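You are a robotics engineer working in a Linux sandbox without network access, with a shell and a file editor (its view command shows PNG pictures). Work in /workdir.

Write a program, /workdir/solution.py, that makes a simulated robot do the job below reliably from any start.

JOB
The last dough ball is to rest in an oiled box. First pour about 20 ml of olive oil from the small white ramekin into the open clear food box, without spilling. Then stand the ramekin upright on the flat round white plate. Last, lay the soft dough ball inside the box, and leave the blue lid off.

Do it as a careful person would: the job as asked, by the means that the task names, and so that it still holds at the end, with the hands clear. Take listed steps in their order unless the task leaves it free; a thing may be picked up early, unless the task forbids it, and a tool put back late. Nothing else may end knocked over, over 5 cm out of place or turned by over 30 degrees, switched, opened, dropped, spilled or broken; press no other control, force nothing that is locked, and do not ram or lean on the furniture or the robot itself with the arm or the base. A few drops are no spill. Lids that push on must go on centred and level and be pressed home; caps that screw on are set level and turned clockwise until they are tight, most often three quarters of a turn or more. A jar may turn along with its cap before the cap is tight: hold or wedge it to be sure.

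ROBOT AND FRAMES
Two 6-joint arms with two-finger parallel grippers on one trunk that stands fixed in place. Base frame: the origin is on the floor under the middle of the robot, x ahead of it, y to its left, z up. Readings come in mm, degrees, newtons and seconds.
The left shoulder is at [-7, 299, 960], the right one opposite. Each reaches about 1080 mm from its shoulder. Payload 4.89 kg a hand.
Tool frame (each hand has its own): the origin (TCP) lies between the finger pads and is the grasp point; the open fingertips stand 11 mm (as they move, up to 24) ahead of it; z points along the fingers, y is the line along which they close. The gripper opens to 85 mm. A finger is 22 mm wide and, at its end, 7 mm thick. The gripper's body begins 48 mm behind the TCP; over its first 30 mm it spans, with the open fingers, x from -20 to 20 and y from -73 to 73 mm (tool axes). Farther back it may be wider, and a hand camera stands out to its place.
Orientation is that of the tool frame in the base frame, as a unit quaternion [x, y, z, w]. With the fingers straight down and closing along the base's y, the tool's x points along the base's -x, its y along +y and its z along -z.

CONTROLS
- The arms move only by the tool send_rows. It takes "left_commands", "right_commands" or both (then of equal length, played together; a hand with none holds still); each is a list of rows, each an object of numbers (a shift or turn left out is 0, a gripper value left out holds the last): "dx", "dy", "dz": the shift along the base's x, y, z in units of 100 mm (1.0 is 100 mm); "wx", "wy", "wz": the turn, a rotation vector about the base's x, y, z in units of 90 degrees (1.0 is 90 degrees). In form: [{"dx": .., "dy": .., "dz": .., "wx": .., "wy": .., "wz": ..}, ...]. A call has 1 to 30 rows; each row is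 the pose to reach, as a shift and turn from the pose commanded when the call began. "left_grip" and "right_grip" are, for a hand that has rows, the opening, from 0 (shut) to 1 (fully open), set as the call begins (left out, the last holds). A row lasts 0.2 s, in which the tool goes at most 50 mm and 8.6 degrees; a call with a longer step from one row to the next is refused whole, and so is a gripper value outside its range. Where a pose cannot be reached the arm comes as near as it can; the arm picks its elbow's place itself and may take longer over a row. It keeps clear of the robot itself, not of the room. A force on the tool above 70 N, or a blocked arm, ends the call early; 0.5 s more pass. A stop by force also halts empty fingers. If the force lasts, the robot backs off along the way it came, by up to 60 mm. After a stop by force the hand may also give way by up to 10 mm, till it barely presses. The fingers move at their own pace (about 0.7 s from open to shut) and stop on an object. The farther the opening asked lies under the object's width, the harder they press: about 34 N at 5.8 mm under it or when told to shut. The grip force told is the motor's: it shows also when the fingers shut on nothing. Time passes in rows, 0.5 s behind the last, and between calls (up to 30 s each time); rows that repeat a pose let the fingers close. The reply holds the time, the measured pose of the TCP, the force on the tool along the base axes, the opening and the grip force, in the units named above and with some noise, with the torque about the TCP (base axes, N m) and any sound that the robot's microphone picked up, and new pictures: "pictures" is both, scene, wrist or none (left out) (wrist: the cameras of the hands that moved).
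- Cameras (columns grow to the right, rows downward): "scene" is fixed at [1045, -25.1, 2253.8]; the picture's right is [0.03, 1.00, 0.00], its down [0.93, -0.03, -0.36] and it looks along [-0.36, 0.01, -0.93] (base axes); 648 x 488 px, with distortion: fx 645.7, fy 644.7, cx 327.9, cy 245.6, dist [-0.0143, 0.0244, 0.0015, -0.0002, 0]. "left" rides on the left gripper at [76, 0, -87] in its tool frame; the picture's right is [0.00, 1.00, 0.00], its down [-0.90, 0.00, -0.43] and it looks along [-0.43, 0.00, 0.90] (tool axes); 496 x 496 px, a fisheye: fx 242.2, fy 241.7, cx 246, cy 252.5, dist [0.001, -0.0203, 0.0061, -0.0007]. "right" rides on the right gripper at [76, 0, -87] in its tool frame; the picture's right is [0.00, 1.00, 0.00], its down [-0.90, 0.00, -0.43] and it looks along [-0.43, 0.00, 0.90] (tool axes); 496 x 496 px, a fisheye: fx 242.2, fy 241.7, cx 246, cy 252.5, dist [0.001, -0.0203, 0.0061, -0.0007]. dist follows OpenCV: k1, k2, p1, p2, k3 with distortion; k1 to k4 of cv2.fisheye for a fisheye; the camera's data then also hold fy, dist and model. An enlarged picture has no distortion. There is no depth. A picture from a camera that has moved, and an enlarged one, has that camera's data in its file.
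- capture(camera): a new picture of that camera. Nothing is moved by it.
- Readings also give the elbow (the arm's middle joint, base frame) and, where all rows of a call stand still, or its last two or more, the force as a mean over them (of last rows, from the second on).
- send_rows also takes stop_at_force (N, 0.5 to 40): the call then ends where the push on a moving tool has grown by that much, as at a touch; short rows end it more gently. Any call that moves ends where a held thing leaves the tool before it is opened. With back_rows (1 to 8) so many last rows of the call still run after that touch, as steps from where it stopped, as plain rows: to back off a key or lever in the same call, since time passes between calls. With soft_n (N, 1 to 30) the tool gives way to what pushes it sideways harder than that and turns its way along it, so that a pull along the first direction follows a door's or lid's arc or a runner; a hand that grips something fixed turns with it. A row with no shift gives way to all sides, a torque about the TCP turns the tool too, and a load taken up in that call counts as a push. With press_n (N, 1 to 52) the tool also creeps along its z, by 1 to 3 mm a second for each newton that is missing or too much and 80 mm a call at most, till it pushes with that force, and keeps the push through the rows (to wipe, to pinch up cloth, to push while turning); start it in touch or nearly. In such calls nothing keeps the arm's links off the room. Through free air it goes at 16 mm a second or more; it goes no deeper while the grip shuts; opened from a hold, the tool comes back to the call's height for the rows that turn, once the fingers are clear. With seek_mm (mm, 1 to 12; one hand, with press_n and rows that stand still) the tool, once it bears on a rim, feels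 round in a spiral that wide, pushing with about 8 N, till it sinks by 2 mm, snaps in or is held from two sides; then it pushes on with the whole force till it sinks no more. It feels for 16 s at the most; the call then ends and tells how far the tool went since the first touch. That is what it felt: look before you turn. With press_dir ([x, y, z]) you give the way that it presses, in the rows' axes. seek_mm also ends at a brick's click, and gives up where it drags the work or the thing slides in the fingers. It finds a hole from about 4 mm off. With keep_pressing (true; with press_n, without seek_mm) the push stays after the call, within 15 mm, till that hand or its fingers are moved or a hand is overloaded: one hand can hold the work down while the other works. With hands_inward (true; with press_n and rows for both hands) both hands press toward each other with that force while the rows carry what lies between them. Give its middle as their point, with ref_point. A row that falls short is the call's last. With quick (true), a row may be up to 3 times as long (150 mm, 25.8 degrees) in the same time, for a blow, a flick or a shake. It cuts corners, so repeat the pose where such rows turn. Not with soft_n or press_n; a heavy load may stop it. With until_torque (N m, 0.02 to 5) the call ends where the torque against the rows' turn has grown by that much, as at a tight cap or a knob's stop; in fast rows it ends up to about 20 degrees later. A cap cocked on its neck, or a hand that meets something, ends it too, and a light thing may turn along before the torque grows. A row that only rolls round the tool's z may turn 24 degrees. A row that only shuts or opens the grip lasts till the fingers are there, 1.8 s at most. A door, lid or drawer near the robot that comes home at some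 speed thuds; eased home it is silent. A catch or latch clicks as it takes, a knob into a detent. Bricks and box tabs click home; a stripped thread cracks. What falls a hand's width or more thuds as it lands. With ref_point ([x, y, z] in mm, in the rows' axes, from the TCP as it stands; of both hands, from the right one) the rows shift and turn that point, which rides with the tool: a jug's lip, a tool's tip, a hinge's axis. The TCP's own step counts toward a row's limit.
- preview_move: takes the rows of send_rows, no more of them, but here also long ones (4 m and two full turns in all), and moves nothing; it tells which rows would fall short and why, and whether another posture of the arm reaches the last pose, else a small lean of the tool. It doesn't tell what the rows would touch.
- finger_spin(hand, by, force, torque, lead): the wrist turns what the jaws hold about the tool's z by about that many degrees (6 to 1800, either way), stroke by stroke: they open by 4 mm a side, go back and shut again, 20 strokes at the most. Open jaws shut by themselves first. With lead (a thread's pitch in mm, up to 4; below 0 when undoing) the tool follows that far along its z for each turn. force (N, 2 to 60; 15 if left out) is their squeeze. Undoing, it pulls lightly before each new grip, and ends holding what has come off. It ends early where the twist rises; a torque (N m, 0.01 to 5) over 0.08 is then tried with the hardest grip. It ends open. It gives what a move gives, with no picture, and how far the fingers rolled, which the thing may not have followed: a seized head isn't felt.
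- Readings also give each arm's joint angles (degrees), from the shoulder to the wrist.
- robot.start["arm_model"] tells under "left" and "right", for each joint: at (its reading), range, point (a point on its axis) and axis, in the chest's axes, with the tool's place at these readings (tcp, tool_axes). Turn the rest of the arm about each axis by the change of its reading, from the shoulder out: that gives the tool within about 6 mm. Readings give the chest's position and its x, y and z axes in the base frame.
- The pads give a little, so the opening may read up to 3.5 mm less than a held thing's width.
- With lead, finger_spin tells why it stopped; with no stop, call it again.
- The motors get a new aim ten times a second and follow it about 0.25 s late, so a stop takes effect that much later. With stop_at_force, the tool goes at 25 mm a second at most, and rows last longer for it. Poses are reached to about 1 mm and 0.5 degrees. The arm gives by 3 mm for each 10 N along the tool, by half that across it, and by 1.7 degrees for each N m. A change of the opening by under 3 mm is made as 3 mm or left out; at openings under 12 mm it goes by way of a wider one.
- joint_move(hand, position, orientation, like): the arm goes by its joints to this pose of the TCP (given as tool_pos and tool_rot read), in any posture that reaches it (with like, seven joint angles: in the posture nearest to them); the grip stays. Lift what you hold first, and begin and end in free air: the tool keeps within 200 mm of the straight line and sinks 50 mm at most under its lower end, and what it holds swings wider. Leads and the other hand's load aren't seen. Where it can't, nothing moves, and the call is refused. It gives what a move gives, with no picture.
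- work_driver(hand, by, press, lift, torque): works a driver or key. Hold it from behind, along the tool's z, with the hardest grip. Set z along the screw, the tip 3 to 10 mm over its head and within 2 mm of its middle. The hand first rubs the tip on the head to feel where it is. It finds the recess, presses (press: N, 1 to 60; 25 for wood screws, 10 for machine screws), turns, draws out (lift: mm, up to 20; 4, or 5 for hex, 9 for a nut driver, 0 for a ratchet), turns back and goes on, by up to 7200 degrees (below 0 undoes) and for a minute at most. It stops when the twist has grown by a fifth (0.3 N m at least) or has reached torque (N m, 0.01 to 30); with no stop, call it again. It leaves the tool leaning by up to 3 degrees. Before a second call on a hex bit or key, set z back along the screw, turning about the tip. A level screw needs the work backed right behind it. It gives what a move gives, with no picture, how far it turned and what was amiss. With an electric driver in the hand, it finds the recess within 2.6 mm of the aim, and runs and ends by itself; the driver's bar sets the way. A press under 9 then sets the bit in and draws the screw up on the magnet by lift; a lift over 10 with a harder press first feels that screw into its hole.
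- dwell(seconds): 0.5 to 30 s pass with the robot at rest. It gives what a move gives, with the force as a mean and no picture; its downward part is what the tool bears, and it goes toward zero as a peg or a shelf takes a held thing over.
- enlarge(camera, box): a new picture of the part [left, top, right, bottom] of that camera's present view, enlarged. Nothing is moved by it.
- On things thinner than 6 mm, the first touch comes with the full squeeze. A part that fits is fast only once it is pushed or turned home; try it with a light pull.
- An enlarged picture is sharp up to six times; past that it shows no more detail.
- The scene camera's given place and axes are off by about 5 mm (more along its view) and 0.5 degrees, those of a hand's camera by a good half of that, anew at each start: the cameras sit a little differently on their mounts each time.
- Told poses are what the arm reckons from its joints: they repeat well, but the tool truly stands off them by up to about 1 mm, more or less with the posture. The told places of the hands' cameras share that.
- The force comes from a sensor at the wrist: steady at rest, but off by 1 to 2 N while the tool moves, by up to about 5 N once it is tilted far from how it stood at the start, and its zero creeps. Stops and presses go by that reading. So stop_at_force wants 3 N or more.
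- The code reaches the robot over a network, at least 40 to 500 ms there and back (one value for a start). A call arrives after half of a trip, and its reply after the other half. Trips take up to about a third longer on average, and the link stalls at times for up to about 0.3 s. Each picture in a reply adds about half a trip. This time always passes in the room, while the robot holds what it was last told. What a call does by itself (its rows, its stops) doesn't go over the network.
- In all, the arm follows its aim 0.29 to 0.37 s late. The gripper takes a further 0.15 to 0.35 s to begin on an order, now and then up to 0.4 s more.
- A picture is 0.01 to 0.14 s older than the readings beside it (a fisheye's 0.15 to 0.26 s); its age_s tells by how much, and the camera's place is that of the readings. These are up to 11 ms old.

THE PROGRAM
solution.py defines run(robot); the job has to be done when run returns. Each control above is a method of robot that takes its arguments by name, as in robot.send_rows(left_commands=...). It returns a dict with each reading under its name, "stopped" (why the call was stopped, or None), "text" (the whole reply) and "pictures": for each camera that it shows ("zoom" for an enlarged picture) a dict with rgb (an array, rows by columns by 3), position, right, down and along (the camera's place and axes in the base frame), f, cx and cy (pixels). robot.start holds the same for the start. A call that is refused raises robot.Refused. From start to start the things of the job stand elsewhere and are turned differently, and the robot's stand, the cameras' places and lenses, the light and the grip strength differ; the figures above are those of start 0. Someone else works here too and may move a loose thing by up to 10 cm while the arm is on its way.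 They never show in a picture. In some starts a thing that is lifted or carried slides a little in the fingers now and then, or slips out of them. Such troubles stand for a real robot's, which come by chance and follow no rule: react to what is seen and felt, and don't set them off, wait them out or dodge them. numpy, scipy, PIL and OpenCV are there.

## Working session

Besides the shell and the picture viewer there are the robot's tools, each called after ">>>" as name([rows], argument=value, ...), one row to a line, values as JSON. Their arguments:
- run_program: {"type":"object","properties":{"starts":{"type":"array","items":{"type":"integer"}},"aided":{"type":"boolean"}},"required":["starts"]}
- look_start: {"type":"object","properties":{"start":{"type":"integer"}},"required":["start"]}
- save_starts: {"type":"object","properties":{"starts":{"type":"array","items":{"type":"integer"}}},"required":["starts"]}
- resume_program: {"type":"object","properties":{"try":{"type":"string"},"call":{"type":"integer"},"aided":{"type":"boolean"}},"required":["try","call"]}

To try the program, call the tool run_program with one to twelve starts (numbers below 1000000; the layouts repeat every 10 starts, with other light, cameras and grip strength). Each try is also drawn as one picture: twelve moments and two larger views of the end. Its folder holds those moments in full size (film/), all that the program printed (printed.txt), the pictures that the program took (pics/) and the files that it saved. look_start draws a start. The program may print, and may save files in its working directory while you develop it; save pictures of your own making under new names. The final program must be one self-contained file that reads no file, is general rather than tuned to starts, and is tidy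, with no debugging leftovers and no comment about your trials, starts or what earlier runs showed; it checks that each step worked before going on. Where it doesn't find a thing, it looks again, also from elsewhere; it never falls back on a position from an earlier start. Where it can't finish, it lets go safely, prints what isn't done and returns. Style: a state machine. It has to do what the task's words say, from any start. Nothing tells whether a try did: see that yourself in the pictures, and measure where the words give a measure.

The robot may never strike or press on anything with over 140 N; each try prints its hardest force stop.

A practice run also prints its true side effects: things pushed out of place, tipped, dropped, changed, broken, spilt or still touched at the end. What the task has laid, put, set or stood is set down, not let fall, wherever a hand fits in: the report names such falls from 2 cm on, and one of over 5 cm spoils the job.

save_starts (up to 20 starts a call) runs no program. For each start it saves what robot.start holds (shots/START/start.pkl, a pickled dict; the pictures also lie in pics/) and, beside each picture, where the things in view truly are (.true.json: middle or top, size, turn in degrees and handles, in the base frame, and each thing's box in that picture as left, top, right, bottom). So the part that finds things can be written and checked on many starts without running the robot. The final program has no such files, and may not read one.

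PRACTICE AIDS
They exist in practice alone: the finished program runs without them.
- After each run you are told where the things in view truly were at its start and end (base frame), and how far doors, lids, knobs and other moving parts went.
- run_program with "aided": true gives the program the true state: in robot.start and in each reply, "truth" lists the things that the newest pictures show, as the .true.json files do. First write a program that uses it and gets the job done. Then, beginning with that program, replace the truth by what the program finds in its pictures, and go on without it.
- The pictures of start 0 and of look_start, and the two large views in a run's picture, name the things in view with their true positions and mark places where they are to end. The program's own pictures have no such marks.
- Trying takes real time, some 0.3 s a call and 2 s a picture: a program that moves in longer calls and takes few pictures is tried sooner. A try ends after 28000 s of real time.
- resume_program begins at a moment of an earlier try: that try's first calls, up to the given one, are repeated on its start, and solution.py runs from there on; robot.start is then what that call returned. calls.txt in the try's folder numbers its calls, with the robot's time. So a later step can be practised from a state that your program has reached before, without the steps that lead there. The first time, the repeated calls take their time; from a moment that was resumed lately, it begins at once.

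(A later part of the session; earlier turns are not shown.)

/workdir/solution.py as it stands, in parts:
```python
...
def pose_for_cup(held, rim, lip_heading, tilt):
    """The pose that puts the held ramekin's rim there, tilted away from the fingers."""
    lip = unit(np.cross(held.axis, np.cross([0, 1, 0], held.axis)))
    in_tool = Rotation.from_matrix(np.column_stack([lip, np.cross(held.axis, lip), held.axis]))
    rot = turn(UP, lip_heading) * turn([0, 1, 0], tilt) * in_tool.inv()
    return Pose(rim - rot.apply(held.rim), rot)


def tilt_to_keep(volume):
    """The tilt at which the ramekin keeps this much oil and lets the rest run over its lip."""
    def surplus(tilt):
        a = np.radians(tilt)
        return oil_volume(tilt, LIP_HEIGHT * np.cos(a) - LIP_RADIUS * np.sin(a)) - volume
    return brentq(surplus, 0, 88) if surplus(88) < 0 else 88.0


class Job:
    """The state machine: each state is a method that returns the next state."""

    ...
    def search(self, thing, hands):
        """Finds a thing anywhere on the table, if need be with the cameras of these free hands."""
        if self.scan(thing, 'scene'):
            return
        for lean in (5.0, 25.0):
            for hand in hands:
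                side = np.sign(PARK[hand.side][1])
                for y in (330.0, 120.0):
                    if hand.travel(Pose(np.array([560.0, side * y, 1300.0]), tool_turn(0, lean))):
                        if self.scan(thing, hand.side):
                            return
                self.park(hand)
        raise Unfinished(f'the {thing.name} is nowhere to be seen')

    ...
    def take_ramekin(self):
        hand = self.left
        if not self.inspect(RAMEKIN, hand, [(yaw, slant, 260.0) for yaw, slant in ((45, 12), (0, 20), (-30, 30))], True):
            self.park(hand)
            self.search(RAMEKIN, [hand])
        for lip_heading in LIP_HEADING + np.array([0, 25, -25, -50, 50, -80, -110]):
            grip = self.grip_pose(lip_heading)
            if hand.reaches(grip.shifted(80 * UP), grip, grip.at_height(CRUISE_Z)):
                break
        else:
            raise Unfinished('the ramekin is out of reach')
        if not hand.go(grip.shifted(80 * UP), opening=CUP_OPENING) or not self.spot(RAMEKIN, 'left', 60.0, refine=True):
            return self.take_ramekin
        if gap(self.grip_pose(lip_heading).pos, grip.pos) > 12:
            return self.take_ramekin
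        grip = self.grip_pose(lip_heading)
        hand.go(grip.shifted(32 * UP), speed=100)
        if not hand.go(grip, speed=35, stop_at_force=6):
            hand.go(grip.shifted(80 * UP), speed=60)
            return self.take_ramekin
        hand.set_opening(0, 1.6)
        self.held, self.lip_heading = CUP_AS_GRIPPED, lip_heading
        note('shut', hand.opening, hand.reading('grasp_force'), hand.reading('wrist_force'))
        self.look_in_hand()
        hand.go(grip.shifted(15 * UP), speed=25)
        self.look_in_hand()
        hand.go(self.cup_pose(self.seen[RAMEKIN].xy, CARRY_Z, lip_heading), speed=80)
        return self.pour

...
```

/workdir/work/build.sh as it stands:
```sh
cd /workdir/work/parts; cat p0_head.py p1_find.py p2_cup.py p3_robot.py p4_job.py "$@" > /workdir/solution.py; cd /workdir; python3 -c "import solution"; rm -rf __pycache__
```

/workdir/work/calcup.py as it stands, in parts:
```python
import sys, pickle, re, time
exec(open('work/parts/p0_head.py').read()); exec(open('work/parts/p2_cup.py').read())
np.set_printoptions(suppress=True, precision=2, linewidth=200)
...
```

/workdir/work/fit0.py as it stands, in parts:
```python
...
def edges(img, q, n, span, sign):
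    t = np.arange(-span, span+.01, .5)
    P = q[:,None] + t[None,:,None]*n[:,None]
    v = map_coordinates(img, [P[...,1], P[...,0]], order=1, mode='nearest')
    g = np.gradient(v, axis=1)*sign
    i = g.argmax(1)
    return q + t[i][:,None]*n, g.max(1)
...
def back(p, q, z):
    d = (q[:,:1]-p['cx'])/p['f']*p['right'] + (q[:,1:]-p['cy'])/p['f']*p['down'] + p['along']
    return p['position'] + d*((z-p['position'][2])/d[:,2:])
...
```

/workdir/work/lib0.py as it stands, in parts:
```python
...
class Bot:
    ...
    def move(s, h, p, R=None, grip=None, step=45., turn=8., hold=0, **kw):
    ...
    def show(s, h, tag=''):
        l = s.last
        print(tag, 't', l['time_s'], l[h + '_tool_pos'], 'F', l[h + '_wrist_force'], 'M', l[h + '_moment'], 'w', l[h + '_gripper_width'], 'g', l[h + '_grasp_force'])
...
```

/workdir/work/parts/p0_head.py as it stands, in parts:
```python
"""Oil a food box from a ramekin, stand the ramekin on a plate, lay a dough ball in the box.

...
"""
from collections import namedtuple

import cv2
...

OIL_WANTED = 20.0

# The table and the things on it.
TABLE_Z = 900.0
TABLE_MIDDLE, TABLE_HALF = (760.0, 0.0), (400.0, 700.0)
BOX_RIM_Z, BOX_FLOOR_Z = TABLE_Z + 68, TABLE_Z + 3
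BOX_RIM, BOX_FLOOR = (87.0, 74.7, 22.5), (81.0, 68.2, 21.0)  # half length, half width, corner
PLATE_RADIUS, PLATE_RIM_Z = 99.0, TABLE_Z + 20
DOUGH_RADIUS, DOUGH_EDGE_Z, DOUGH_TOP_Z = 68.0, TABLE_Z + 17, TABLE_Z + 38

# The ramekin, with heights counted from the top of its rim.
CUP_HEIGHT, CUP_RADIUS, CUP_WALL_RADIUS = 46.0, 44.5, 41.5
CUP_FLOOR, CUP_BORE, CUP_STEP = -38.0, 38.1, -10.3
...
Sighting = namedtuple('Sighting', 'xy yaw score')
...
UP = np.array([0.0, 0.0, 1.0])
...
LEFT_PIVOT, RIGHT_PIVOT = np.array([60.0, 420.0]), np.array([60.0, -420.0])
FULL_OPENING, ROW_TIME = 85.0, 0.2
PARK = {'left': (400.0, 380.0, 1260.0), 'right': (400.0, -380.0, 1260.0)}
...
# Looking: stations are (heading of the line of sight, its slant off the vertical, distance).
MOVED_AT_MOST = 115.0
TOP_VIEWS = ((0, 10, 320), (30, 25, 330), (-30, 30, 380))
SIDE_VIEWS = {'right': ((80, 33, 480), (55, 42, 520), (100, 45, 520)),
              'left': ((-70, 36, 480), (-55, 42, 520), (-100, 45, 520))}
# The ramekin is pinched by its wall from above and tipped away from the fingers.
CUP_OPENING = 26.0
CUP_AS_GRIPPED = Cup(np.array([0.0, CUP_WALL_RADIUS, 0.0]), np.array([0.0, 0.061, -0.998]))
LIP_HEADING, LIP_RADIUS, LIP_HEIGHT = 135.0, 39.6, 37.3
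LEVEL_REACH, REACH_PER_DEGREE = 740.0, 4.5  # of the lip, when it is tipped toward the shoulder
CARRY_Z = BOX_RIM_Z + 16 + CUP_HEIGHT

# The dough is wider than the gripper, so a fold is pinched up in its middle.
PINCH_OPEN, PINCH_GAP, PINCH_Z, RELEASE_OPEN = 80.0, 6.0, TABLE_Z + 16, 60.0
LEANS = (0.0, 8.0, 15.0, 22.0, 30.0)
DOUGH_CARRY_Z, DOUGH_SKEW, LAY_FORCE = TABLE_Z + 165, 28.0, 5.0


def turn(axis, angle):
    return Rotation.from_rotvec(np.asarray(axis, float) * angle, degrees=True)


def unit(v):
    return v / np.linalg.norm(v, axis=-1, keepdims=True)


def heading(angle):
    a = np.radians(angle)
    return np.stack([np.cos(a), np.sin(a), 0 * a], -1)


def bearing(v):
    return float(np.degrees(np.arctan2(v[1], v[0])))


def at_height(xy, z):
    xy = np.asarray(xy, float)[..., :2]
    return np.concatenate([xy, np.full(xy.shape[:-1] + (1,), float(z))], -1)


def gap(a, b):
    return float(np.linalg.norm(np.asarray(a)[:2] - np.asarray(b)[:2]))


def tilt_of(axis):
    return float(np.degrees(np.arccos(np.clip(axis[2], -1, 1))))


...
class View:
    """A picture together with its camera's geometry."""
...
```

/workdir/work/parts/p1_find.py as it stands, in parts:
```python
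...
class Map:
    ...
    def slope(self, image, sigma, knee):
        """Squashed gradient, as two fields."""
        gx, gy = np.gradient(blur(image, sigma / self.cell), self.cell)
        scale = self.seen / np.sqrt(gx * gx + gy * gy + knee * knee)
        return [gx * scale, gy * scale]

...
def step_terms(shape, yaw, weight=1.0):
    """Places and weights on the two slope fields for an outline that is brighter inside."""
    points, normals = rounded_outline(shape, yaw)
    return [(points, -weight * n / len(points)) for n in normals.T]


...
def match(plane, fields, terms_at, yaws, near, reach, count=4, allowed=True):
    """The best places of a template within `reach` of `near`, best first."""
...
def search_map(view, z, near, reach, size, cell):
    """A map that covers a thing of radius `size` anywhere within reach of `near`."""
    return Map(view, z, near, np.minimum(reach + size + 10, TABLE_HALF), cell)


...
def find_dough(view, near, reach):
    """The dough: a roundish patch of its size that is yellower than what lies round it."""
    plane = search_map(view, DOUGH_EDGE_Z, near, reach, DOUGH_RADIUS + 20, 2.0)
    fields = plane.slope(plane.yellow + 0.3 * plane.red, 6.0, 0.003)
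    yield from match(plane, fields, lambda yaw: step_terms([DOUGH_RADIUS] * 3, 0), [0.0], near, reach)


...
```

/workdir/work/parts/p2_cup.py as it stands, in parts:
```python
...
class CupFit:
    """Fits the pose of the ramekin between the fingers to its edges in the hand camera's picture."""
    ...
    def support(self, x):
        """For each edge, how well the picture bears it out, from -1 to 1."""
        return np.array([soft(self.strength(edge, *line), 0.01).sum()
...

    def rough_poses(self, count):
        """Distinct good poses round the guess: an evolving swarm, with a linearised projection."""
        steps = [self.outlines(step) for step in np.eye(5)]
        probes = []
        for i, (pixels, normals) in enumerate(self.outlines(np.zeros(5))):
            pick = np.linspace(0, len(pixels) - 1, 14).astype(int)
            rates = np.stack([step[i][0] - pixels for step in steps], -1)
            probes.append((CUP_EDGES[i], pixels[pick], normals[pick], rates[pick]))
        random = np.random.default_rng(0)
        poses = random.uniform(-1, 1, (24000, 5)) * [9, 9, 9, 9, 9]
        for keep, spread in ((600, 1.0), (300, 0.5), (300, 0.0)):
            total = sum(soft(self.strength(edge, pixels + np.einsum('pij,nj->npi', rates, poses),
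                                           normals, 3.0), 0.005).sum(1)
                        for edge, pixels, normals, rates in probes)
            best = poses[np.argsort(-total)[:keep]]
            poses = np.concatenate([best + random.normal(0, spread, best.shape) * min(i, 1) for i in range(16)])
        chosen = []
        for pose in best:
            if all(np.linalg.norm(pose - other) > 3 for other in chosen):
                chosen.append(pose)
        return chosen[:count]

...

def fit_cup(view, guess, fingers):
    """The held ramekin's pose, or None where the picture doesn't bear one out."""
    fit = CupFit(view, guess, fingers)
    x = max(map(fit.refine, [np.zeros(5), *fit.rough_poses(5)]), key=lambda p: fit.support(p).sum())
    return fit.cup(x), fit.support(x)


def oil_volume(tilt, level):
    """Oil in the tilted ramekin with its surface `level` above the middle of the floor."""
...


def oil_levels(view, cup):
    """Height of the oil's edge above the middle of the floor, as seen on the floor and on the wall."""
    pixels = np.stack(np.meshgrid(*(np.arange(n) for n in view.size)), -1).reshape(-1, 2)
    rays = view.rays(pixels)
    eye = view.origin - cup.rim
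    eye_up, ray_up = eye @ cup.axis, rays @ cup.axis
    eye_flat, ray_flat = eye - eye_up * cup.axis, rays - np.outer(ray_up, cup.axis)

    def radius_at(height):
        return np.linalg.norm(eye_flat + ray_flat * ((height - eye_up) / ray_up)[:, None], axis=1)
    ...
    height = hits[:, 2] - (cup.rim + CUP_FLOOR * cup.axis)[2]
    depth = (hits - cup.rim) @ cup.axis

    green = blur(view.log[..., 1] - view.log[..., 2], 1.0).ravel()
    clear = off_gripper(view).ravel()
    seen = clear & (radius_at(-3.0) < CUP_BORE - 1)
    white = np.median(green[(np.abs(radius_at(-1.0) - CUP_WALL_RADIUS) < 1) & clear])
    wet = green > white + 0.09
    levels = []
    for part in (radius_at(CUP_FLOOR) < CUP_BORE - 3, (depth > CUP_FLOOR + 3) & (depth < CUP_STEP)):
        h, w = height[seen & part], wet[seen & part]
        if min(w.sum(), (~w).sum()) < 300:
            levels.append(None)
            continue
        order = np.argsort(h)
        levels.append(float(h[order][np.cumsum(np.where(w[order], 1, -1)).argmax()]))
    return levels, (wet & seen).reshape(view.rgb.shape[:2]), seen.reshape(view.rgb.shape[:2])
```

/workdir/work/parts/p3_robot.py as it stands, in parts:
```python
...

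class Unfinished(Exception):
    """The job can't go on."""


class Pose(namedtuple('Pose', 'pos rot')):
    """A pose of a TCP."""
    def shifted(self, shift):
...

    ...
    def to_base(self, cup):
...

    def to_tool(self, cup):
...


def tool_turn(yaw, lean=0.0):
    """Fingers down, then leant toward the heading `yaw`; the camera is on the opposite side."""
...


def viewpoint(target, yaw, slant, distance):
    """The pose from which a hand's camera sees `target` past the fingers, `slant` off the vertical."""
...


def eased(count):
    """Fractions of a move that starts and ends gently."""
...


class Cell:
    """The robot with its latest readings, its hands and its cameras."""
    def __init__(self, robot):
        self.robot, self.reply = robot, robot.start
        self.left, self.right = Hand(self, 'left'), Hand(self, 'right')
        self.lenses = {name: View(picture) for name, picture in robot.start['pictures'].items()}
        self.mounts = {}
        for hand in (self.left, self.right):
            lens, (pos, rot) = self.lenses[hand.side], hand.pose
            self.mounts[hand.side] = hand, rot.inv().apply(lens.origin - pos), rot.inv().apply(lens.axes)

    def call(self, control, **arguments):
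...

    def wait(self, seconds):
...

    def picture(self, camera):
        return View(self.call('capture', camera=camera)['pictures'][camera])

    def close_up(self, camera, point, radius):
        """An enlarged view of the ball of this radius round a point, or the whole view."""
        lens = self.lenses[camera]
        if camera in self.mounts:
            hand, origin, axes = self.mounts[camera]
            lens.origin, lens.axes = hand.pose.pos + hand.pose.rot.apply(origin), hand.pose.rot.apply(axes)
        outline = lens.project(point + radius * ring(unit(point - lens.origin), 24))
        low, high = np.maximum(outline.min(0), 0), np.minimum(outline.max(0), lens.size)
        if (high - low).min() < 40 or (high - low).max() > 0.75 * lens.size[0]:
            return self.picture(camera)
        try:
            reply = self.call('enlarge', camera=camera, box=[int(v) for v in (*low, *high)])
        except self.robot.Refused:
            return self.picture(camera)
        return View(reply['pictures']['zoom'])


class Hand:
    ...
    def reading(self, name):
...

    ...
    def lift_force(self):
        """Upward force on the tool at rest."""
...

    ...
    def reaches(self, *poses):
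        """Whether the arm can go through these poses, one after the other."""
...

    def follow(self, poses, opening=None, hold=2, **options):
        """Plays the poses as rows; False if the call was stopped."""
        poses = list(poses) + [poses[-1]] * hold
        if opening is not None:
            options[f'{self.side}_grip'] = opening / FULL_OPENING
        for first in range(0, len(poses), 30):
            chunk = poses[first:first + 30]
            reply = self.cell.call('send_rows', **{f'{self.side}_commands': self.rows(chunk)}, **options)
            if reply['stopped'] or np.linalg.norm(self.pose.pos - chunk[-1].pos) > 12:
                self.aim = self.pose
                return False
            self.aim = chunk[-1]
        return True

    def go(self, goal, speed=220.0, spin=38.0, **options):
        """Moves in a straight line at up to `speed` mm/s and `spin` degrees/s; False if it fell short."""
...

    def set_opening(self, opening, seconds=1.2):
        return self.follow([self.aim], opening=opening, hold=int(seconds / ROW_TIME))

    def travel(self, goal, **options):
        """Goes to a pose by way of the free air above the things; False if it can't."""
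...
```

View /workdir/work/m0.png

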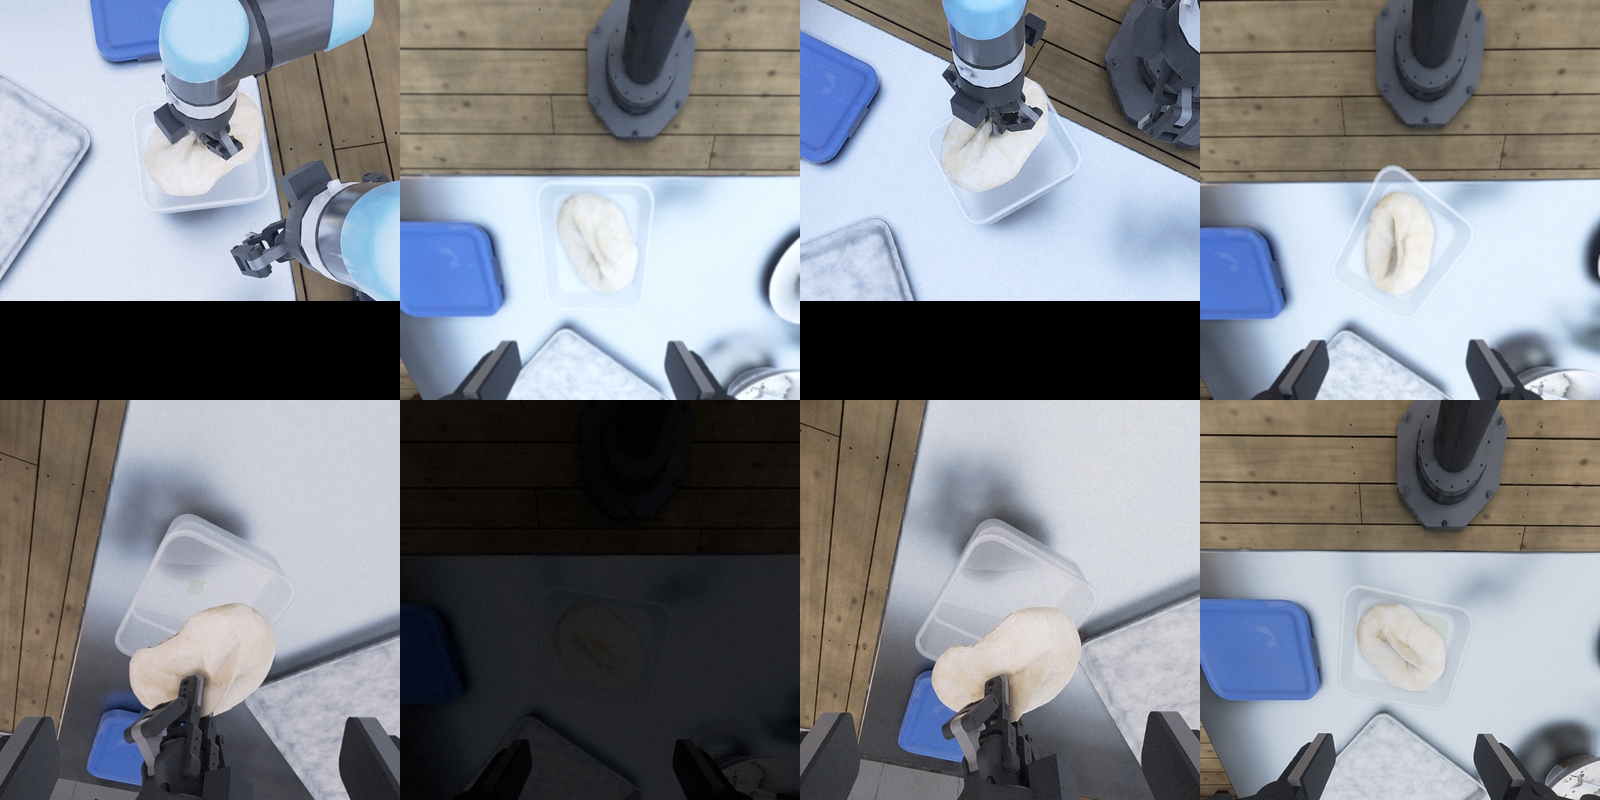

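```bash
cd /workdir/work; cp -r parts parts_draft; python3 - <<'E'
import re
p='parts/p0_head.py'; s=open(p).read()
s=s.replace("from collections import namedtuple\n","from collections import Counter, namedtuple\nfrom itertools import chain\n")
s=s.replace("OIL_WANTED = 20.0\n","OIL_WANTED, OIL_SHORT_AT_MOST = 20.0, 1.5\nMOST_VISITS = 8  # of one state\n")
s=s.replace("PLATE_RADIUS, PLATE_RIM_Z = 99.0, TABLE_Z + 20\n","PLATE_RADIUS, PLATE_RIM_Z, PLATE_FLOOR_Z = 99.0, TABLE_Z + 20, TABLE_Z + 6\n")
s=s.replace("DOUGH_RADIUS, DOUGH_EDGE_Z, DOUGH_TOP_Z = 68.0, TABLE_Z + 17, TABLE_Z + 38\n",
"DOUGH_RADIUS, DOUGH_EDGE_Z, DOUGH_TOP_Z = 68.0, TABLE_Z + 17, TABLE_Z + 38\nDOUGH_ONCE_PINCHED = (76.0, 58.0, 58.0)\nOFF_MIDDLE_AT_MOST = 32.0  # for the ramekin on the plate and for the dough in the box\n")
s=s.replace("MOVED_AT_MOST = 115.0\n","MOVED_AT_MOST, UNMOVED = 115.0, 11.0\n")
s=s.replace("SIDE_VIEWS = {","CUP_VIEWS = ((45, 12, 260), (0, 20, 260), (-30, 30, 260))\nDOUGH_VIEWS = ((10, 35, 330), (30, 45, 380), (0, 55, 460))\nSIDE_VIEWS = {")
s=s.replace("CUP_OPENING = 26.0\n","CUP_OPENING, WALL_OPENINGS = 26.0, (3.0, 11.0)\nSLIDE_AT_MOST, SWING_AT_MOST = 14.0, 16.0\n")
s=s.replace("CARRY_Z = BOX_RIM_Z + 16 + CUP_HEIGHT\n","CARRY_Z, GAUGE_TILT = BOX_RIM_Z + 16 + CUP_HEIGHT, 27.0\n")
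s=s.replace("DOUGH_CARRY_Z, DOUGH_SKEW, LAY_FORCE = TABLE_Z + 165, 28.0, 5.0\n","DOUGH_CARRY_Z, DOUGH_SKEW = TABLE_Z + 165, 28.0\nDOUGH_WEIGHS_AT_LEAST, LAY_FORCE = 1.3, 5.0  # newtons\n")
s=s.replace("""def tilt_of(axis):
    return float(np.degrees(np.arccos(np.clip(axis[2], -1, 1))))
""","""def angle_between(a, b):
    return float(np.degrees(np.arccos(np.clip(a @ b, -1, 1))))
""")
open(p,'w').write(s)

p='parts/p1_find.py'; s=open(p).read()
s=s.replace('''    """The dough: a roundish patch of its size that is yellower than what lies round it."""
    plane = search_map(view, DOUGH_EDGE_Z, near, reach, DOUGH_RADIUS + 20, 2.0)
    fields = plane.slope(plane.yellow + 0.3 * plane.red, 6.0, 0.003)
    yield from match(plane, fields, lambda yaw: step_terms([DOUGH_RADIUS] * 3, 0), [0.0], near, reach)
''','''    """The dough: a round or oval patch of its size that is yellower than what lies round it."""
    plane = search_map(view, DOUGH_EDGE_Z, near, reach, DOUGH_RADIUS + 20, 2.0)
    fields = plane.slope(plane.yellow + 0.3 * plane.red, 6.0, 0.003)
    balls = match(plane, fields, lambda yaw: step_terms([DOUGH_RADIUS] * 3, 0), [0.0], near, reach, 2)
    ovals = match(plane, fields, lambda yaw: step_terms(DOUGH_ONCE_PINCHED, yaw), np.arange(0, 180, 15.0), near, reach, 2)
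    yield from sorted(balls + ovals, key=lambda sighting: -sighting.score)
''')
open(p,'w').write(s)

p='parts/p2_cup.py'; s=open(p).read()
s=s.replace('''    def rough_poses(self, count):
        """Distinct good poses round the guess: an evolving swarm, with a linearised projection."""''','''    def rough_poses(self, span, count=5):
        """Good poses within `span` mm and degrees of the guess, from an evolving swarm."""''')
s=s.replace("random.uniform(-1, 1, (24000, 5)) * [9, 9, 9, 9, 9]","random.uniform(-span, span, (24000, 5))")
s=s.replace('''def fit_cup(view, guess, fingers):
    """The held ramekin's pose, or None where the picture doesn't bear one out."""
    fit = CupFit(view, guess, fingers)
    x = max(map(fit.refine, [np.zeros(5), *fit.rough_poses(5)]), key=lambda p: fit.support(p).sum())
    return fit.cup(x), fit.support(x)
''','''def fit_cup(view, guess, fingers, span):
    """The held ramekin's pose, or None unless the picture bears out four of its edges."""
    fit = CupFit(view, guess, fingers)
    x = max(map(fit.refine, [np.zeros(5), *fit.rough_poses(span)]), key=lambda p: fit.support(p).sum())
    return fit.cup(x) if (fit.support(x) > 0.8).sum() >= 4 else None
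''')
s=s.replace('''def oil_levels(view, cup):
    """Height of the oil's edge above the middle of the floor, as seen on the floor and on the wall."""''','''def tilt_to_keep(volume):
    """The tilt at which the ramekin keeps this much oil and lets the rest run over its lip."""
    def surplus(tilt):
        a = np.radians(tilt)
        return oil_volume(tilt, LIP_HEIGHT * np.cos(a) - LIP_RADIUS * np.sin(a)) - volume
    return brentq(surplus, 0, 88) if surplus(88) < 0 else 88.0


def oil_readings(view, cup):
    """The oil in the tilted ramekin, read off its edge on the floor and on the wall where they show."""''')
s=s.replace('''    levels = []
    for part''','''    readings = []
    for part''')
s=s.replace('''        if min(w.sum(), (~w).sum()) < 300:
            levels.append(None)
            continue
        order = np.argsort(h)
        levels.append(float(h[order][np.cumsum(np.where(w[order], 1, -1)).argmax()]))
    return levels, (wet & seen).reshape(view.rgb.shape[:2]), seen.reshape(view.rgb.shape[:2])
''','''        if min(w.sum(), (~w).sum()) >= 300:
            order = np.argsort(h)
            level = h[order][np.cumsum(np.where(w[order], 1, -1)).argmax()]
            readings.append(oil_volume(angle_between(cup.axis, UP), level))
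    return readings
''')
open(p,'w').write(s)

p='parts/p3_robot.py'; s=open(p).read()
s=s.replace('''class Unfinished(Exception):''','''class Setback(Exception):
    """A step went wrong, but may work at another try."""


class Unfinished(Exception):''')
s=s.replace('''        self.mounts = {}
''','''        self.scene_error = np.zeros(2)
        self.mounts = {}
''')
s=s.replace('''    def picture(self, camera):
        return View(self.call('capture', camera=camera)['pictures'][camera])
''','''    def view(self, camera, picture):
        view = View(picture)
        if camera == 'scene':
            view.origin[:2] -= self.scene_error
        return view

    def picture(self, camera):
        return self.view(camera, self.call('capture', camera=camera)['pictures'][camera])
''')
s=s.replace("        return View(reply['pictures']['zoom'])","        return self.view(camera, reply['pictures']['zoom'])")
s=s.replace('''        """Plays the poses as rows; False if the call was stopped."""''','''        """Plays the poses as rows; False if the hand was stopped or fell short."""''')
s=s.replace('''            if reply['stopped'] or np.linalg.norm(self.pose.pos - chunk[-1].pos) > 12:
''','''            short = 'out of reach' in reply['text'] or np.linalg.norm(self.pose.pos - chunk[-1].pos) > 12
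            if reply['stopped'] or short:
''')
s=s.replace('''    def set_opening(self''','''    def move(self, goal, **options):
        """A straight move that has to arrive."""
        if not (self.reaches(goal) and self.go(goal, **options)):
            raise Setback(f'the {self.side} hand did not get where it was sent')

    def touch(self, goal, force, speed):
        """Goes toward the goal till it feels this force; False if it felt nothing."""
        self.go(goal, speed=speed, stop_at_force=force)
        return bool(self.cell.reply['stopped'])

    def set_opening(self''')
s+='''
    def park(self):
        self.travel(Pose(np.array(PARK[self.side]), tool_turn(0)))
'''
open(p,'w').write(s)
E
cat > parts/p4_job.py <<'E'


# ---------------------------------------------------------------- keeping track of the things

# A finder's score counts from `sure` on; at the thing's known place, where a hand may hide much
# of it, from `faint` on.
Thing = namedtuple('Thing', 'name finder z radius sure faint')
BOX = Thing('food box', find_box, BOX_RIM_Z - 20, 120.0, 0.64, 0.38)
PLATE = Thing('plate', find_plate, PLATE_RIM_Z, 105.0, 0.76, 0.5)
RAMEKIN = Thing('ramekin', find_cup, TABLE_Z + 35, 55.0, 0.7, 0.5)
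DOUGH = Thing('dough ball', find_dough, DOUGH_EDGE_Z, 85.0, 0.76, 0.55)


class Tracker(dict):
    """Where each thing was last seen, and the ways to look for it again."""

    def __init__(self, cell):
        super().__init__()
        self.cell = cell

    def spot(self, thing, camera, near, reach=MOVED_AT_MOST):
        """The thing as one camera shows it within reach of a place, or None."""
        view = self.cell.close_up(camera, at_height(near, thing.z), thing.radius + 0.8 * reach)
        nothing = Sighting(near, 0.0, 0.0)
        best = next(thing.finder(view, near, reach), nothing)
        if best.score >= thing.sure:
            return best
        if thing not in self:
            return None
        same = next(thing.finder(view, self[thing].xy, UNMOVED / 2), nothing)
        if same.score >= max(thing.faint, best.score - 0.1) and gap(same.xy, self[thing].xy) < UNMOVED:
            return same
        return None

    def first_sight(self, thing, cameras):
        for camera in cameras:
            found = self.spot(thing, camera, self[thing].xy)
            if found:
                return found
        raise Setback(f'the {thing.name} is out of sight')

    def stations(self, thing, hand, views):
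        """Takes a free hand's camera to one station after another."""
        for view in views:
            if hand.travel(viewpoint(at_height(self[thing].xy, thing.z), *view), opening=FULL_OPENING):
                yield hand.side

    def locate(self, thing, hand, views):
        """Measures a thing's place with a free hand's camera."""
        self[thing] = self.first_sight(thing, self.stations(thing, hand, views))

    def watch(self, thing, hand):
        """Posts a free hand where its camera sees a thing from the side."""
        return self.first_sight(thing, chain(self.stations(thing, hand, SIDE_VIEWS[hand.side]), ['scene']))

    def moved(self, thing, cameras, free_hand=None):
        """Whether a thing has been moved since it was last seen; notes its new place."""
        if free_hand:
            cameras = chain(cameras, self.stations(thing, free_hand, SIDE_VIEWS[free_hand.side]))
        found = self.first_sight(thing, cameras)
        if gap(found.xy, self[thing].xy) < UNMOVED:
            return False
        self[thing] = found
        return True

    def overviews(self):
        """Yields the scene camera, then each hand's camera from places high over the table."""
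        yield 'scene'
        for lean in (5.0, 25.0):
            for hand in (self.cell.left, self.cell.right):
                for y in np.sign(PARK[hand.side][1]) * np.array([330.0, 120.0]):
                    if hand.travel(Pose(np.array([560.0, y, 1300.0]), tool_turn(0, lean)), opening=FULL_OPENING):
                        yield hand.side
                hand.park()
            yield 'scene'

    def search(self, thing):
        """Finds a thing anywhere on the table. Both hands have to be free."""
        self.pop(thing, None)
        for camera in self.overviews():
            for candidate in list(thing.finder(self.cell.picture(camera), np.array(TABLE_MIDDLE), np.inf))[:3]:
                found = self.spot(thing, camera, candidate.xy, 40.0)
                if found:
                    self[thing] = found
                    if camera != 'scene':
                        getattr(self.cell, camera).park()
                    return
        raise Unfinished(f'the {thing.name} is nowhere to be seen')

    def align_scene_camera(self, rough):
        """Takes the scene camera's error from the places it gave for things measured since."""
        errors = [xy - self[thing].xy for thing, xy in rough.items() if gap(xy, self[thing].xy) < 28]
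        if errors:
            self.cell.scene_error += np.mean(errors, 0)

    def inside_box(self, point):
        """How far within the box's rim a point lies, seen from above; negative outside."""
        length, width, corner = BOX_RIM
        local = turn(UP, -self[BOX].yaw).apply(at_height(point[:2] - self[BOX].xy, 0))
        over = np.abs(local[:2]) - [length - corner, width - corner]
        return corner - np.linalg.norm(np.maximum(over, 0)) - min(over.max(), 0)


# ---------------------------------------------------------------- the job

POUR, STAND, LAY = 'pour the oil into the box', 'stand the ramekin on the plate', 'lay the dough in the box'


def cup_pose(held, rim, lip_heading, tilt=0.0):
    """The pose that puts the held ramekin's rim there, tilted away from the fingers."""
    lip = unit(np.cross(held.axis, np.cross([0, 1, 0], held.axis)))
    in_tool = Rotation.from_matrix(np.column_stack([lip, np.cross(held.axis, lip), held.axis]))
    rot = turn(UP, lip_heading) * turn([0, 1, 0], tilt) * in_tool.inv()
    return Pose(rim - rot.apply(held.rim), rot)


class Pinch(namedtuple('Pinch', 'yaw lean')):
    """The way in which the right hand stands over the dough."""

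    def pose(self, xy, tip_z, opening=PINCH_GAP):
        """The pose that puts the fingertips there."""
        rot = tool_turn(self.yaw, self.lean)
        ahead = np.interp(opening, [0, 20, 40, 60, 85], [24.0, 23.7, 21.8, 18.3, 11.0])
        return Pose(at_height(xy, tip_z) - ahead * rot.apply(UP), rot)


class Job:
    """The state machine. Each state returns the next one; a setback leads back to `survey`."""

    def __init__(self, robot):
        self.cell = Cell(robot)
        self.left, self.right = self.cell.left, self.cell.right
        self.things = Tracker(self.cell)
        self.to_do = [POUR, STAND, LAY]
        self.held = None     # the ramekin in the left tool's frame, while it is held
        self.pinch = None    # the right hand's way of holding the dough, while it is held
        self.oil_at_first = self.oil_left = None
        self.last_tilt = None

    def work(self):
        state, visits = self.survey, Counter()
        while state:
            visits[state] += 1
            if visits[state] > MOST_VISITS:
                raise Unfinished('too many tries')
            try:
                state = state()
            except (Setback, self.cell.robot.Refused) as trouble:
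                print(f'Setback: {trouble}.')
                state = self.survey

    def let_go(self):
        """Sets down what the hands hold, opens them and draws them back."""
        if self.held:
            if self.grips_wall():
                self.put_ramekin_back()
            self.left.set_opening(CUP_OPENING)
        if self.pinch:
            if self.grips_dough():
                self.put_dough_back()
            self.right.set_opening(RELEASE_OPEN, 2.0)
        self.held = self.pinch = None
        for hand in (self.left, self.right):
            if hand.aim.pos[2] < CARRY_Z:
                hand.go(hand.aim.at_height(CARRY_Z), speed=50)
            hand.park()

    def survey(self):
        """Finds the things, with both hands out of the way, and goes on where the job stands."""
        things = self.things
        self.let_go()
        for thing in (BOX, DOUGH) + (PLATE, RAMEKIN) * (STAND in self.to_do):
            things.search(thing)
        if STAND not in self.to_do:
            return self.check_dough
        if POUR not in self.to_do:
            return self.check_ramekin
        rough = {thing: things[thing].xy for thing in (PLATE, BOX)}
        things.locate(PLATE, self.left, TOP_VIEWS)
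        things.locate(BOX, self.right, TOP_VIEWS)
        things.align_scene_camera(rough)
        things.watch(BOX, self.right)
        return self.take_ramekin

    # ------------------------------------------------------------ holding the ramekin

    def grips_wall(self):
        return WALL_OPENINGS[0] < self.left.opening < WALL_OPENINGS[1]

    def cup_now(self):
        return self.left.pose.to_base(self.held)

    def level_pose(self, xy, z, lip_heading=None):
        """The held ramekin upright with its rim there; unless told, the hand keeps its heading."""
        if lip_heading is None:
            lip_heading = bearing(self.left.aim.rot.apply([0, 1, 0]))
        return cup_pose(self.held, at_height(xy, z), lip_heading)

    def look_in_hand(self):
        """Measures how the ramekin sits between the fingers, and returns the picture."""
        if not self.grips_wall():
            raise Setback('the ramekin is not between the fingers')
        for span in (9.0, 6.0, 13.0, 18.0):
            guess = self.cup_now()
            view = self.cell.close_up('left', guess.rim - 14 * guess.axis, 47.0 + max(span, 9.0))
            cup = fit_cup(view, guess, self.left.pose.pos, span)
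            if cup:
                break
        else:
            raise Setback('the ramekin cannot be made out between the fingers')
        self.held = self.left.pose.to_tool(cup)
        if (self.held.rim[2] - CUP_AS_GRIPPED.rim[2] > SLIDE_AT_MOST
                or angle_between(self.held.axis, CUP_AS_GRIPPED.axis) > SWING_AT_MOST):
            raise Setback('the ramekin has slid too far in the fingers')
        return view

    def put_ramekin_back(self):
        """Lowers the ramekin at its old place, or on the plate if something stands there now."""
        things, rim = self.things, self.cup_now().rim
        place = things[RAMEKIN].xy
        if things.inside_box(place) > -60 or gap(place, things[PLATE].xy) < PLATE_RADIUS + CUP_RADIUS:
            place = things[PLATE].xy
        if gap(rim, place) > UNMOVED:
            self.left.go(self.level_pose(rim, CARRY_Z), speed=80, spin=20)
            self.left.go(self.level_pose(place, CARRY_Z), speed=140)
        self.left.touch(self.level_pose(place, TABLE_Z + CUP_HEIGHT - 10), 4, 20)

    def grip_pose(self, lip_heading, above=0.0):
        return cup_pose(CUP_AS_GRIPPED, at_height(self.things[RAMEKIN].xy, TABLE_Z + CUP_HEIGHT + above), lip_heading)

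    def choose_lip_heading(self):
        """A side to pinch the ramekin from that is in reach and, if possible, clear of the box."""
        headings = LIP_HEADING + np.array([0, 25, -25, 50, -50, 80, -80, 110, -110])
        for angle in sorted(headings, key=lambda a: self.things.inside_box(self.grip_pose(a).pos) > -50):
            if self.left.reaches(*(self.grip_pose(angle, above) for above in (80, 0, 140))):
                return angle
        raise Unfinished('the ramekin is out of reach')

    def take_ramekin(self):
        hand, things = self.left, self.things
        things.locate(RAMEKIN, hand, CUP_VIEWS)
        lip_heading = self.choose_lip_heading()
        hand.move(self.grip_pose(lip_heading, 80), opening=CUP_OPENING)
        aimed, things[RAMEKIN] = things[RAMEKIN], things.first_sight(RAMEKIN, ['left'])
        if gap(aimed.xy, things[RAMEKIN].xy) > UNMOVED:
            return self.take_ramekin
        hand.move(self.grip_pose(lip_heading, 36), speed=100)
        if things.moved(RAMEKIN, ['left']):
            return self.take_ramekin
        if hand.touch(self.grip_pose(lip_heading), 6, 35):
            raise Setback('the fingers met something on their way down')
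        self.held = CUP_AS_GRIPPED
        hand.set_opening(0, 1.6)
        self.look_in_hand()
        hand.move(hand.aim.shifted(15 * UP), speed=25)
        self.look_in_hand()
        hand.move(self.level_pose(things[RAMEKIN].xy, CARRY_Z), speed=80)
        self.look_in_hand()
        return self.carry_to_box if POUR in self.to_do else self.stand_ramekin

    # ------------------------------------------------------------ pouring

    def lip_place(self, tilt):
        """As near the box's middle as the arm can hold the lip at this tilt, and the lip's heading."""
        home = LEFT_PIVOT - self.things[BOX].xy
        short = max(np.linalg.norm(home) - (LEVEL_REACH + REACH_PER_DEGREE * tilt), 8.0)
        return self.things[BOX].xy + short * unit(home), bearing(home)

    def pour_pose(self, tilt):
        """The lip at its place and the ramekin's foot just higher than the box."""
        (xy, lip_heading), a = self.lip_place(tilt), np.radians(tilt)
        lip = at_height(xy, CARRY_Z - CUP_HEIGHT * (1 - np.cos(a)))
        rim = lip - CUP_RADIUS * (np.cos(a) * heading(lip_heading) - np.sin(a) * UP)
        return cup_pose(self.held, rim, lip_heading, tilt)

    def tip(self, tilt, rate):
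        """Tips the ramekin over the box, either way, at up to `rate` degrees/s."""
        start = angle_between(self.cup_now().axis, UP)
        count = max(int(np.ceil(1.5 * abs(tilt - start) / rate / ROW_TIME)), 1)
        if not (self.left.go(self.pour_pose(start), speed=80, spin=12, hold=0)
                and self.left.follow([self.pour_pose(start + t * (tilt - start)) for t in eased(count)])):
            raise Setback('the left hand was stopped while it tipped the ramekin')

    def box_moved(self):
        return self.things.moved(BOX, ['right', 'scene'], self.right)

    def carry_to_box(self):
        self.box_moved()
        self.left.move(self.pour_pose(0), speed=140)
        self.look_in_hand()
        return self.carry_to_box if self.box_moved() else self.gauge_oil

    def read_oil(self):
        """The oil in the ramekin, once its edges on the floor and on the wall agree."""
        for tilt in GAUGE_TILT + np.array([0, 0, 4, 7]):
            self.tip(tilt, 20)
            self.cell.wait(1.5)
            readings = oil_readings(self.look_in_hand(), self.cup_now())
            if len(readings) == 2 and np.ptp(readings) < 5:
                return float(np.mean(readings))
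        raise Setback('the oil in the ramekin cannot be gauged')

    def gauge_oil(self):
        self.oil_left = self.read_oil()
        if self.oil_at_first is None:
            self.oil_at_first = self.oil_left
        if self.oil_at_first - self.oil_left < OIL_WANTED - OIL_SHORT_AT_MOST:
            return self.pour
        self.to_do.remove(POUR)
        self.tip(0, 12)
        return self.stand_ramekin

    def pour(self):
        """One stroke. The first is a little shy; later ones go by what the last one left."""
        keep = self.oil_at_first - OIL_WANTED
        if self.last_tilt is None:
            tilt = tilt_to_keep(keep + 1.2)
        else:
            tilt = tilt_to_keep(keep) + np.clip(self.last_tilt - tilt_to_keep(self.oil_left), -5, 8)
        brink = tilt_to_keep(self.oil_left) - 5
        if self.things.inside_box(self.lip_place(brink)[0]) < 25:
            raise Unfinished('the box is too far away to pour into')
        if not self.left.reaches(*map(self.pour_pose, np.linspace(brink, tilt, 4))):
            raise Setback('the arm cannot tip the ramekin that far')
        self.tip(brink, 12)
        self.look_in_hand()
        if self.box_moved():
            self.tip(0, 12)
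            return self.carry_to_box
        self.last_tilt = tilt
        self.tip(tilt, 4)
        self.cell.wait(4.5)
        return self.gauge_oil

    # ------------------------------------------------------------ the plate

    def plate_moved(self):
        return self.things.moved(PLATE, ['scene', 'left', 'right'], self.right)

    def stand_ramekin(self):
        hand, things = self.left, self.things
        self.plate_moved()
        for lip_heading in LIP_HEADING + np.array([0, 25, -25, 50, -50]):
            if hand.reaches(*(self.level_pose(things[PLATE].xy, z, lip_heading) for z in (CARRY_Z, PLATE_RIM_Z))):
                break
        hand.move(self.level_pose(things[PLATE].xy, CARRY_Z, lip_heading), speed=160)
        self.look_in_hand()
        if self.plate_moved():
            return self.stand_ramekin
        hand.move(self.level_pose(things[PLATE].xy, PLATE_RIM_Z + CUP_HEIGHT + 12), speed=80)
        if self.plate_moved():
            hand.move(self.level_pose(self.cup_now().rim, CARRY_Z), speed=80)
            return self.stand_ramekin
        touched = hand.touch(self.level_pose(things[PLATE].xy, TABLE_Z + CUP_HEIGHT - 10), 4, 14)
        if not touched or self.cup_now().rim[2] > PLATE_FLOOR_Z + CUP_HEIGHT + 13:
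            raise Setback('the ramekin did not come down on the floor of the plate')
        things[RAMEKIN] = things[PLATE]
        hand.set_opening(CUP_OPENING)
        self.held = None
        hand.move(hand.aim.shifted(70 * UP), speed=60)
        return self.check_ramekin

    def check_ramekin(self):
        things = self.things
        things.locate(PLATE, self.left, TOP_VIEWS)
        things.locate(RAMEKIN, self.left, CUP_VIEWS)
        if gap(things[RAMEKIN].xy, things[PLATE].xy) > OFF_MIDDLE_AT_MOST:
            return self.take_ramekin
        self.to_do.remove(STAND)
        return self.take_dough

    # ------------------------------------------------------------ the dough

    def grips_dough(self):
        return self.right.reading('grasp_force') > 3

    def put_dough_back(self):
        """Lowers the dough at its old place."""
        hand, place = self.right, self.things[DOUGH].xy
        if gap(hand.aim.pos, place) > 40:
            hand.go(hand.aim.shifted(max(DOUGH_CARRY_Z + 24 - hand.aim.pos[2], 0) * UP), speed=60)
            hand.go(self.pinch.pose(place - 60 * heading(self.pinch.yaw)[:2], DOUGH_CARRY_Z), speed=140)
        hand.touch(self.pinch.pose(place, PINCH_Z), LAY_FORCE, 35)

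    def choose_pinch(self):
        """The least lean with which the arm reaches the dough."""
        xy = self.things[DOUGH].xy
        for lean in LEANS:
            pinch = Pinch(bearing(xy - RIGHT_PIVOT) - 8, lean)
            if self.right.reaches(*(pinch.pose(xy + 8 * heading(pinch.yaw)[:2], PINCH_Z + above) for above in (95, -6))):
                return pinch
        raise Unfinished('the dough is out of reach')

    def take_dough(self):
        hand, things = self.right, self.things
        things.locate(BOX, hand, TOP_VIEWS)
        things.locate(DOUGH, hand, DOUGH_VIEWS)
        things.watch(BOX, self.left)
        pinch = self.choose_pinch()
        hand.move(pinch.pose(things[DOUGH].xy, DOUGH_TOP_Z + 62, PINCH_OPEN), opening=PINCH_OPEN)
        aimed, things[DOUGH] = things[DOUGH], things.first_sight(DOUGH, ['right'])
        if gap(aimed.xy, things[DOUGH].xy) > UNMOVED:
            return self.take_dough
        xy = things[DOUGH].xy
        hand.move(pinch.pose(xy, DOUGH_TOP_Z + 10, PINCH_OPEN), speed=100)
        if things.moved(DOUGH, ['right', 'left', 'scene']):
            return self.take_dough
        unloaded = hand.lift_force()
        if hand.touch(pinch.pose(xy, PINCH_Z, PINCH_OPEN), 25, 35):
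            raise Setback('the fingers met something hard')
        self.pinch = pinch
        hand.go(pinch.pose(xy, PINCH_Z - 2), speed=10, opening=PINCH_GAP, hold=12)
        hand.move(hand.aim.shifted(45 * UP), speed=30)
        if unloaded - hand.lift_force() < DOUGH_WEIGHS_AT_LEAST or not self.grips_dough():
            raise Setback('the dough did not come up')
        hand.move(pinch.pose(xy - 60 * heading(pinch.yaw)[:2], DOUGH_CARRY_Z), speed=80)
        return self.lay_dough

    def check_carrying(self):
        if not self.grips_dough():
            raise Setback('the dough has slipped out of the fingers')

    def lay_dough(self):
        hand, things, cameras = self.right, self.things, ['left', 'scene']
        self.check_carrying()
        things.moved(BOX, cameras, self.left)
        box = things[BOX]
        yaws = [box.yaw + half + skew for half in (-360, -180, 0, 180) for skew in (-DOUGH_SKEW, DOUGH_SKEW)]
        for yaw in sorted(yaws, key=lambda angle: abs(angle - self.pinch.yaw)):
            over = self.pinch._replace(yaw=yaw)
            if hand.reaches(over.pose(box.xy, DOUGH_CARRY_Z), over.pose(box.xy, PINCH_Z)):
                break
        hand.move(over.pose(box.xy, DOUGH_CARRY_Z), speed=140, spin=25)
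        if things.moved(BOX, cameras, self.left):
            return self.lay_dough
        loaded = hand.lift_force()
        self.check_carrying()
        hand.move(over.pose(box.xy, BOX_RIM_Z + 45), speed=60)
        hand.touch(over.pose(box.xy, BOX_FLOOR_Z + 15), LAY_FORCE, 35)
        if hand.pose.pos[2] > over.pose(box.xy, BOX_RIM_Z - 12).pos[2]:
            raise Setback('the dough did not go down into the box')
        resting = hand.aim
        for _ in range(3):
            hand.set_opening(RELEASE_OPEN, 2.0)
            hand.go(resting.shifted(20 * UP), speed=20)
            if hand.lift_force() - loaded > DOUGH_WEIGHS_AT_LEAST:
                break
            hand.go(resting, speed=20)
        self.pinch, things[DOUGH] = None, box
        hand.move(resting.shifted(110 * UP), speed=40)
        return self.check_dough

    def check_dough(self):
        things = self.things
        things.locate(BOX, self.right, TOP_VIEWS)
        things.locate(DOUGH, self.right, TOP_VIEWS[:1] + DOUGH_VIEWS)
        if gap(things[DOUGH].xy, things[BOX].xy) > OFF_MIDDLE_AT_MOST:
            return self.take_dough
        self.to_do.remove(LAY)
        return None


def run(robot):
    job = Job(robot)
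    try:
        job.work()
    except Unfinished as reason:
        print(f'Giving up: {reason}.')
    job.let_go()
    if job.oil_at_first is not None:
        print(f'Oil poured: {job.oil_at_first - job.oil_left:.1f} of {job.oil_at_first:.1f} ml.')
    print('Not done: ' + '; '.join(job.to_do) + '.' if job.to_do else 'All done.')
E
cat > parts/dev.py <<'E'


# ---- development only
np.set_printoptions(suppress=True, precision=1, linewidth=200)
_log = None; _n = 0
def note(*a):
    global _log
    if _log is None: _log = open('log.txt', 'w')
    a = [('%s %.1f %.2f' % (x.xy, x.yaw, x.score) if isinstance(x, Sighting) else round(float(x), 1) if isinstance(x, float) else x) for x in a]
    print(_n, *a, file=_log, flush=True)
def _wrap(owner, name, after):
    f = owner[name] if isinstance(owner, dict) else getattr(owner, name)
    def g(*a, **k):
        r = f(*a, **k); after(r, *a, **k); return r
    g.__name__ = name
    if isinstance(owner, dict): owner[name] = g
    else: setattr(owner, name, g)
def _called(r, self, control, **k):
    global _n; _n += 1
    if control == 'send_rows' and r['stopped']: note('STOP', r['stopped'][:110])
    if control == 'send_rows' and 'out of reach' in r['text']: note('SHORT', r['text'][r['text'].find('out of reach')-12:][:200])
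_wrap(Cell, 'call', _called)
def _reached(ok, self, *poses):
    global _n; _n += 1
    if not ok: note('  unreachable', self.side, poses[-1].pos)
_wrap(Hand, 'reaches', _reached)
def _followed(ok, self, poses, *a, **k):
    e = self.pose.pos - poses[-1].pos
    if (np.linalg.norm(e) > 8 or not ok) and not self.cell.reply['stopped']: note('  off', self.side, e, self.cell.reply['text'][-600:] if not ok else '')
_wrap(Hand, 'follow', _followed)
_wrap(Hand, 'touch', lambda r, self, *a: note('touch', self.side, r, self.pose.pos))
_wrap(Hand, 'lift_force', lambda r, self: note('force', r, 'open', self.opening, 'grip', self.reading('grasp_force')))
_wrap(Tracker, 'spot', lambda r, self, thing, camera, *a: note('spot', thing.name, camera, r))
_wrap(Tracker, 'moved', lambda r, self, thing, *a: r and note('MOVED', thing.name))
_wrap(Tracker, 'align_scene_camera', lambda r, self, *a: note('scene error', self.cell.scene_error))
_wrap(globals(), 'oil_readings', lambda r, *a: note('oil', np.array(r)))
def _fit(view, guess, fingers, span):
    fit = CupFit(view, guess, fingers)
    x = max(map(fit.refine, [np.zeros(5), *fit.rough_poses(span)]), key=lambda p: fit.support(p).sum())
    note('fit', span, (fit.support(x) * 10).round(), 'x', x, 'rim z', fit.cup(x).rim[2], 'tilt', angle_between(fit.cup(x).axis, UP))
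    return fit.cup(x) if (fit.support(x) > 0.8).sum() >= 4 else None
fit_cup = _fit
_wrap(Job, 'look_in_hand', lambda r, self: note('  held', self.held.rim, self.held.axis[:2] * 57.3, self.left.opening, self.left.reading('grasp_force')))
def _state(name):
    f = getattr(Job, name)
    def g(self):
        note('==', name)
        try: return f(self)
        except (Setback, Unfinished) as e:
            note('!!', e); raise
    setattr(Job, name, g)
for _s in 'survey take_ramekin carry_to_box gauge_oil pour stand_ramekin check_ramekin take_dough lay_dough check_dough let_go'.split(): _state(_s)
E
sh build.sh dev.py; cat > tend.py <<'E'
import sys, json, glob, re; sys.path.insert(0,'/workdir')
import numpy as np; from PIL import Image
import solution as S
def load(p):
    return S.View({**json.load(open(p[:-4]+'.json')),'rgb':np.array(Image.open(p).convert('RGB'))})
def truth(n):
    d=json.load(open(glob.glob(f'/workdir/shots/{n%10}/**/*scene.true.json',recursive=True)[0]))
    return {t['name']:np.array(t['centre']) for t in d['things']}
if __name__=='__main__':
  for shape in [(76,58,58),(76,54,54),(80,56,56),(72,56,56),(76,58,45),(80,60,60)]:
    S.DOUGH_ONCE_PINCHED=shape; out=[]
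    for d in sorted(glob.glob('/workdir/runs/015_start3*')):
        n=int(d[-2:]); t=truth(n); v=load(sorted(glob.glob(d+'/pics/*.png'))[-1])
        box=t['food box'][:2]
        f=list(S.find_dough(v,box,115.0))
        out.append('%.2f(%d)'%(f[0].score,S.gap(f[0].xy,box)))
    print(shape,*out)
E
python3 tend.py
```

```text
(76, 58, 58) 0.75(7) 0.91(2) 0.90(4) 0.93(2) 0.89(2) 0.87(6) 0.86(4) 0.71(2) 0.86(2) 0.90(2)
(76, 54, 54) 0.80(6) 0.91(2) 0.91(5) 0.93(2) 0.90(2) 0.88(5) 0.85(3) 0.74(2) 0.87(2) 0.90(3)
(80, 56, 56) 0.81(7) 0.93(2) 0.92(4) 0.94(2) 0.92(2) 0.90(5) 0.87(4) 0.75(3) 0.89(2) 0.91(2)
(72, 56, 56) 0.73(9) 0.85(2) 0.85(5) 0.90(3) 0.83(3) 0.82(6) 0.80(3) 0.67(3) 0.80(2) 0.84(3)
(76, 58, 45) 0.69(7) 0.89(1) 0.86(4) 0.91(2) 0.87(2) 0.85(6) 0.83(4) 0.67(5) 0.83(1) 0.87(2)
(80, 60, 60) 0.69(7) 0.91(1) 0.88(4) 0.93(1) 0.89(2) 0.87(5) 0.85(4) 0.68(2) 0.85(1) 0.89(2)
```

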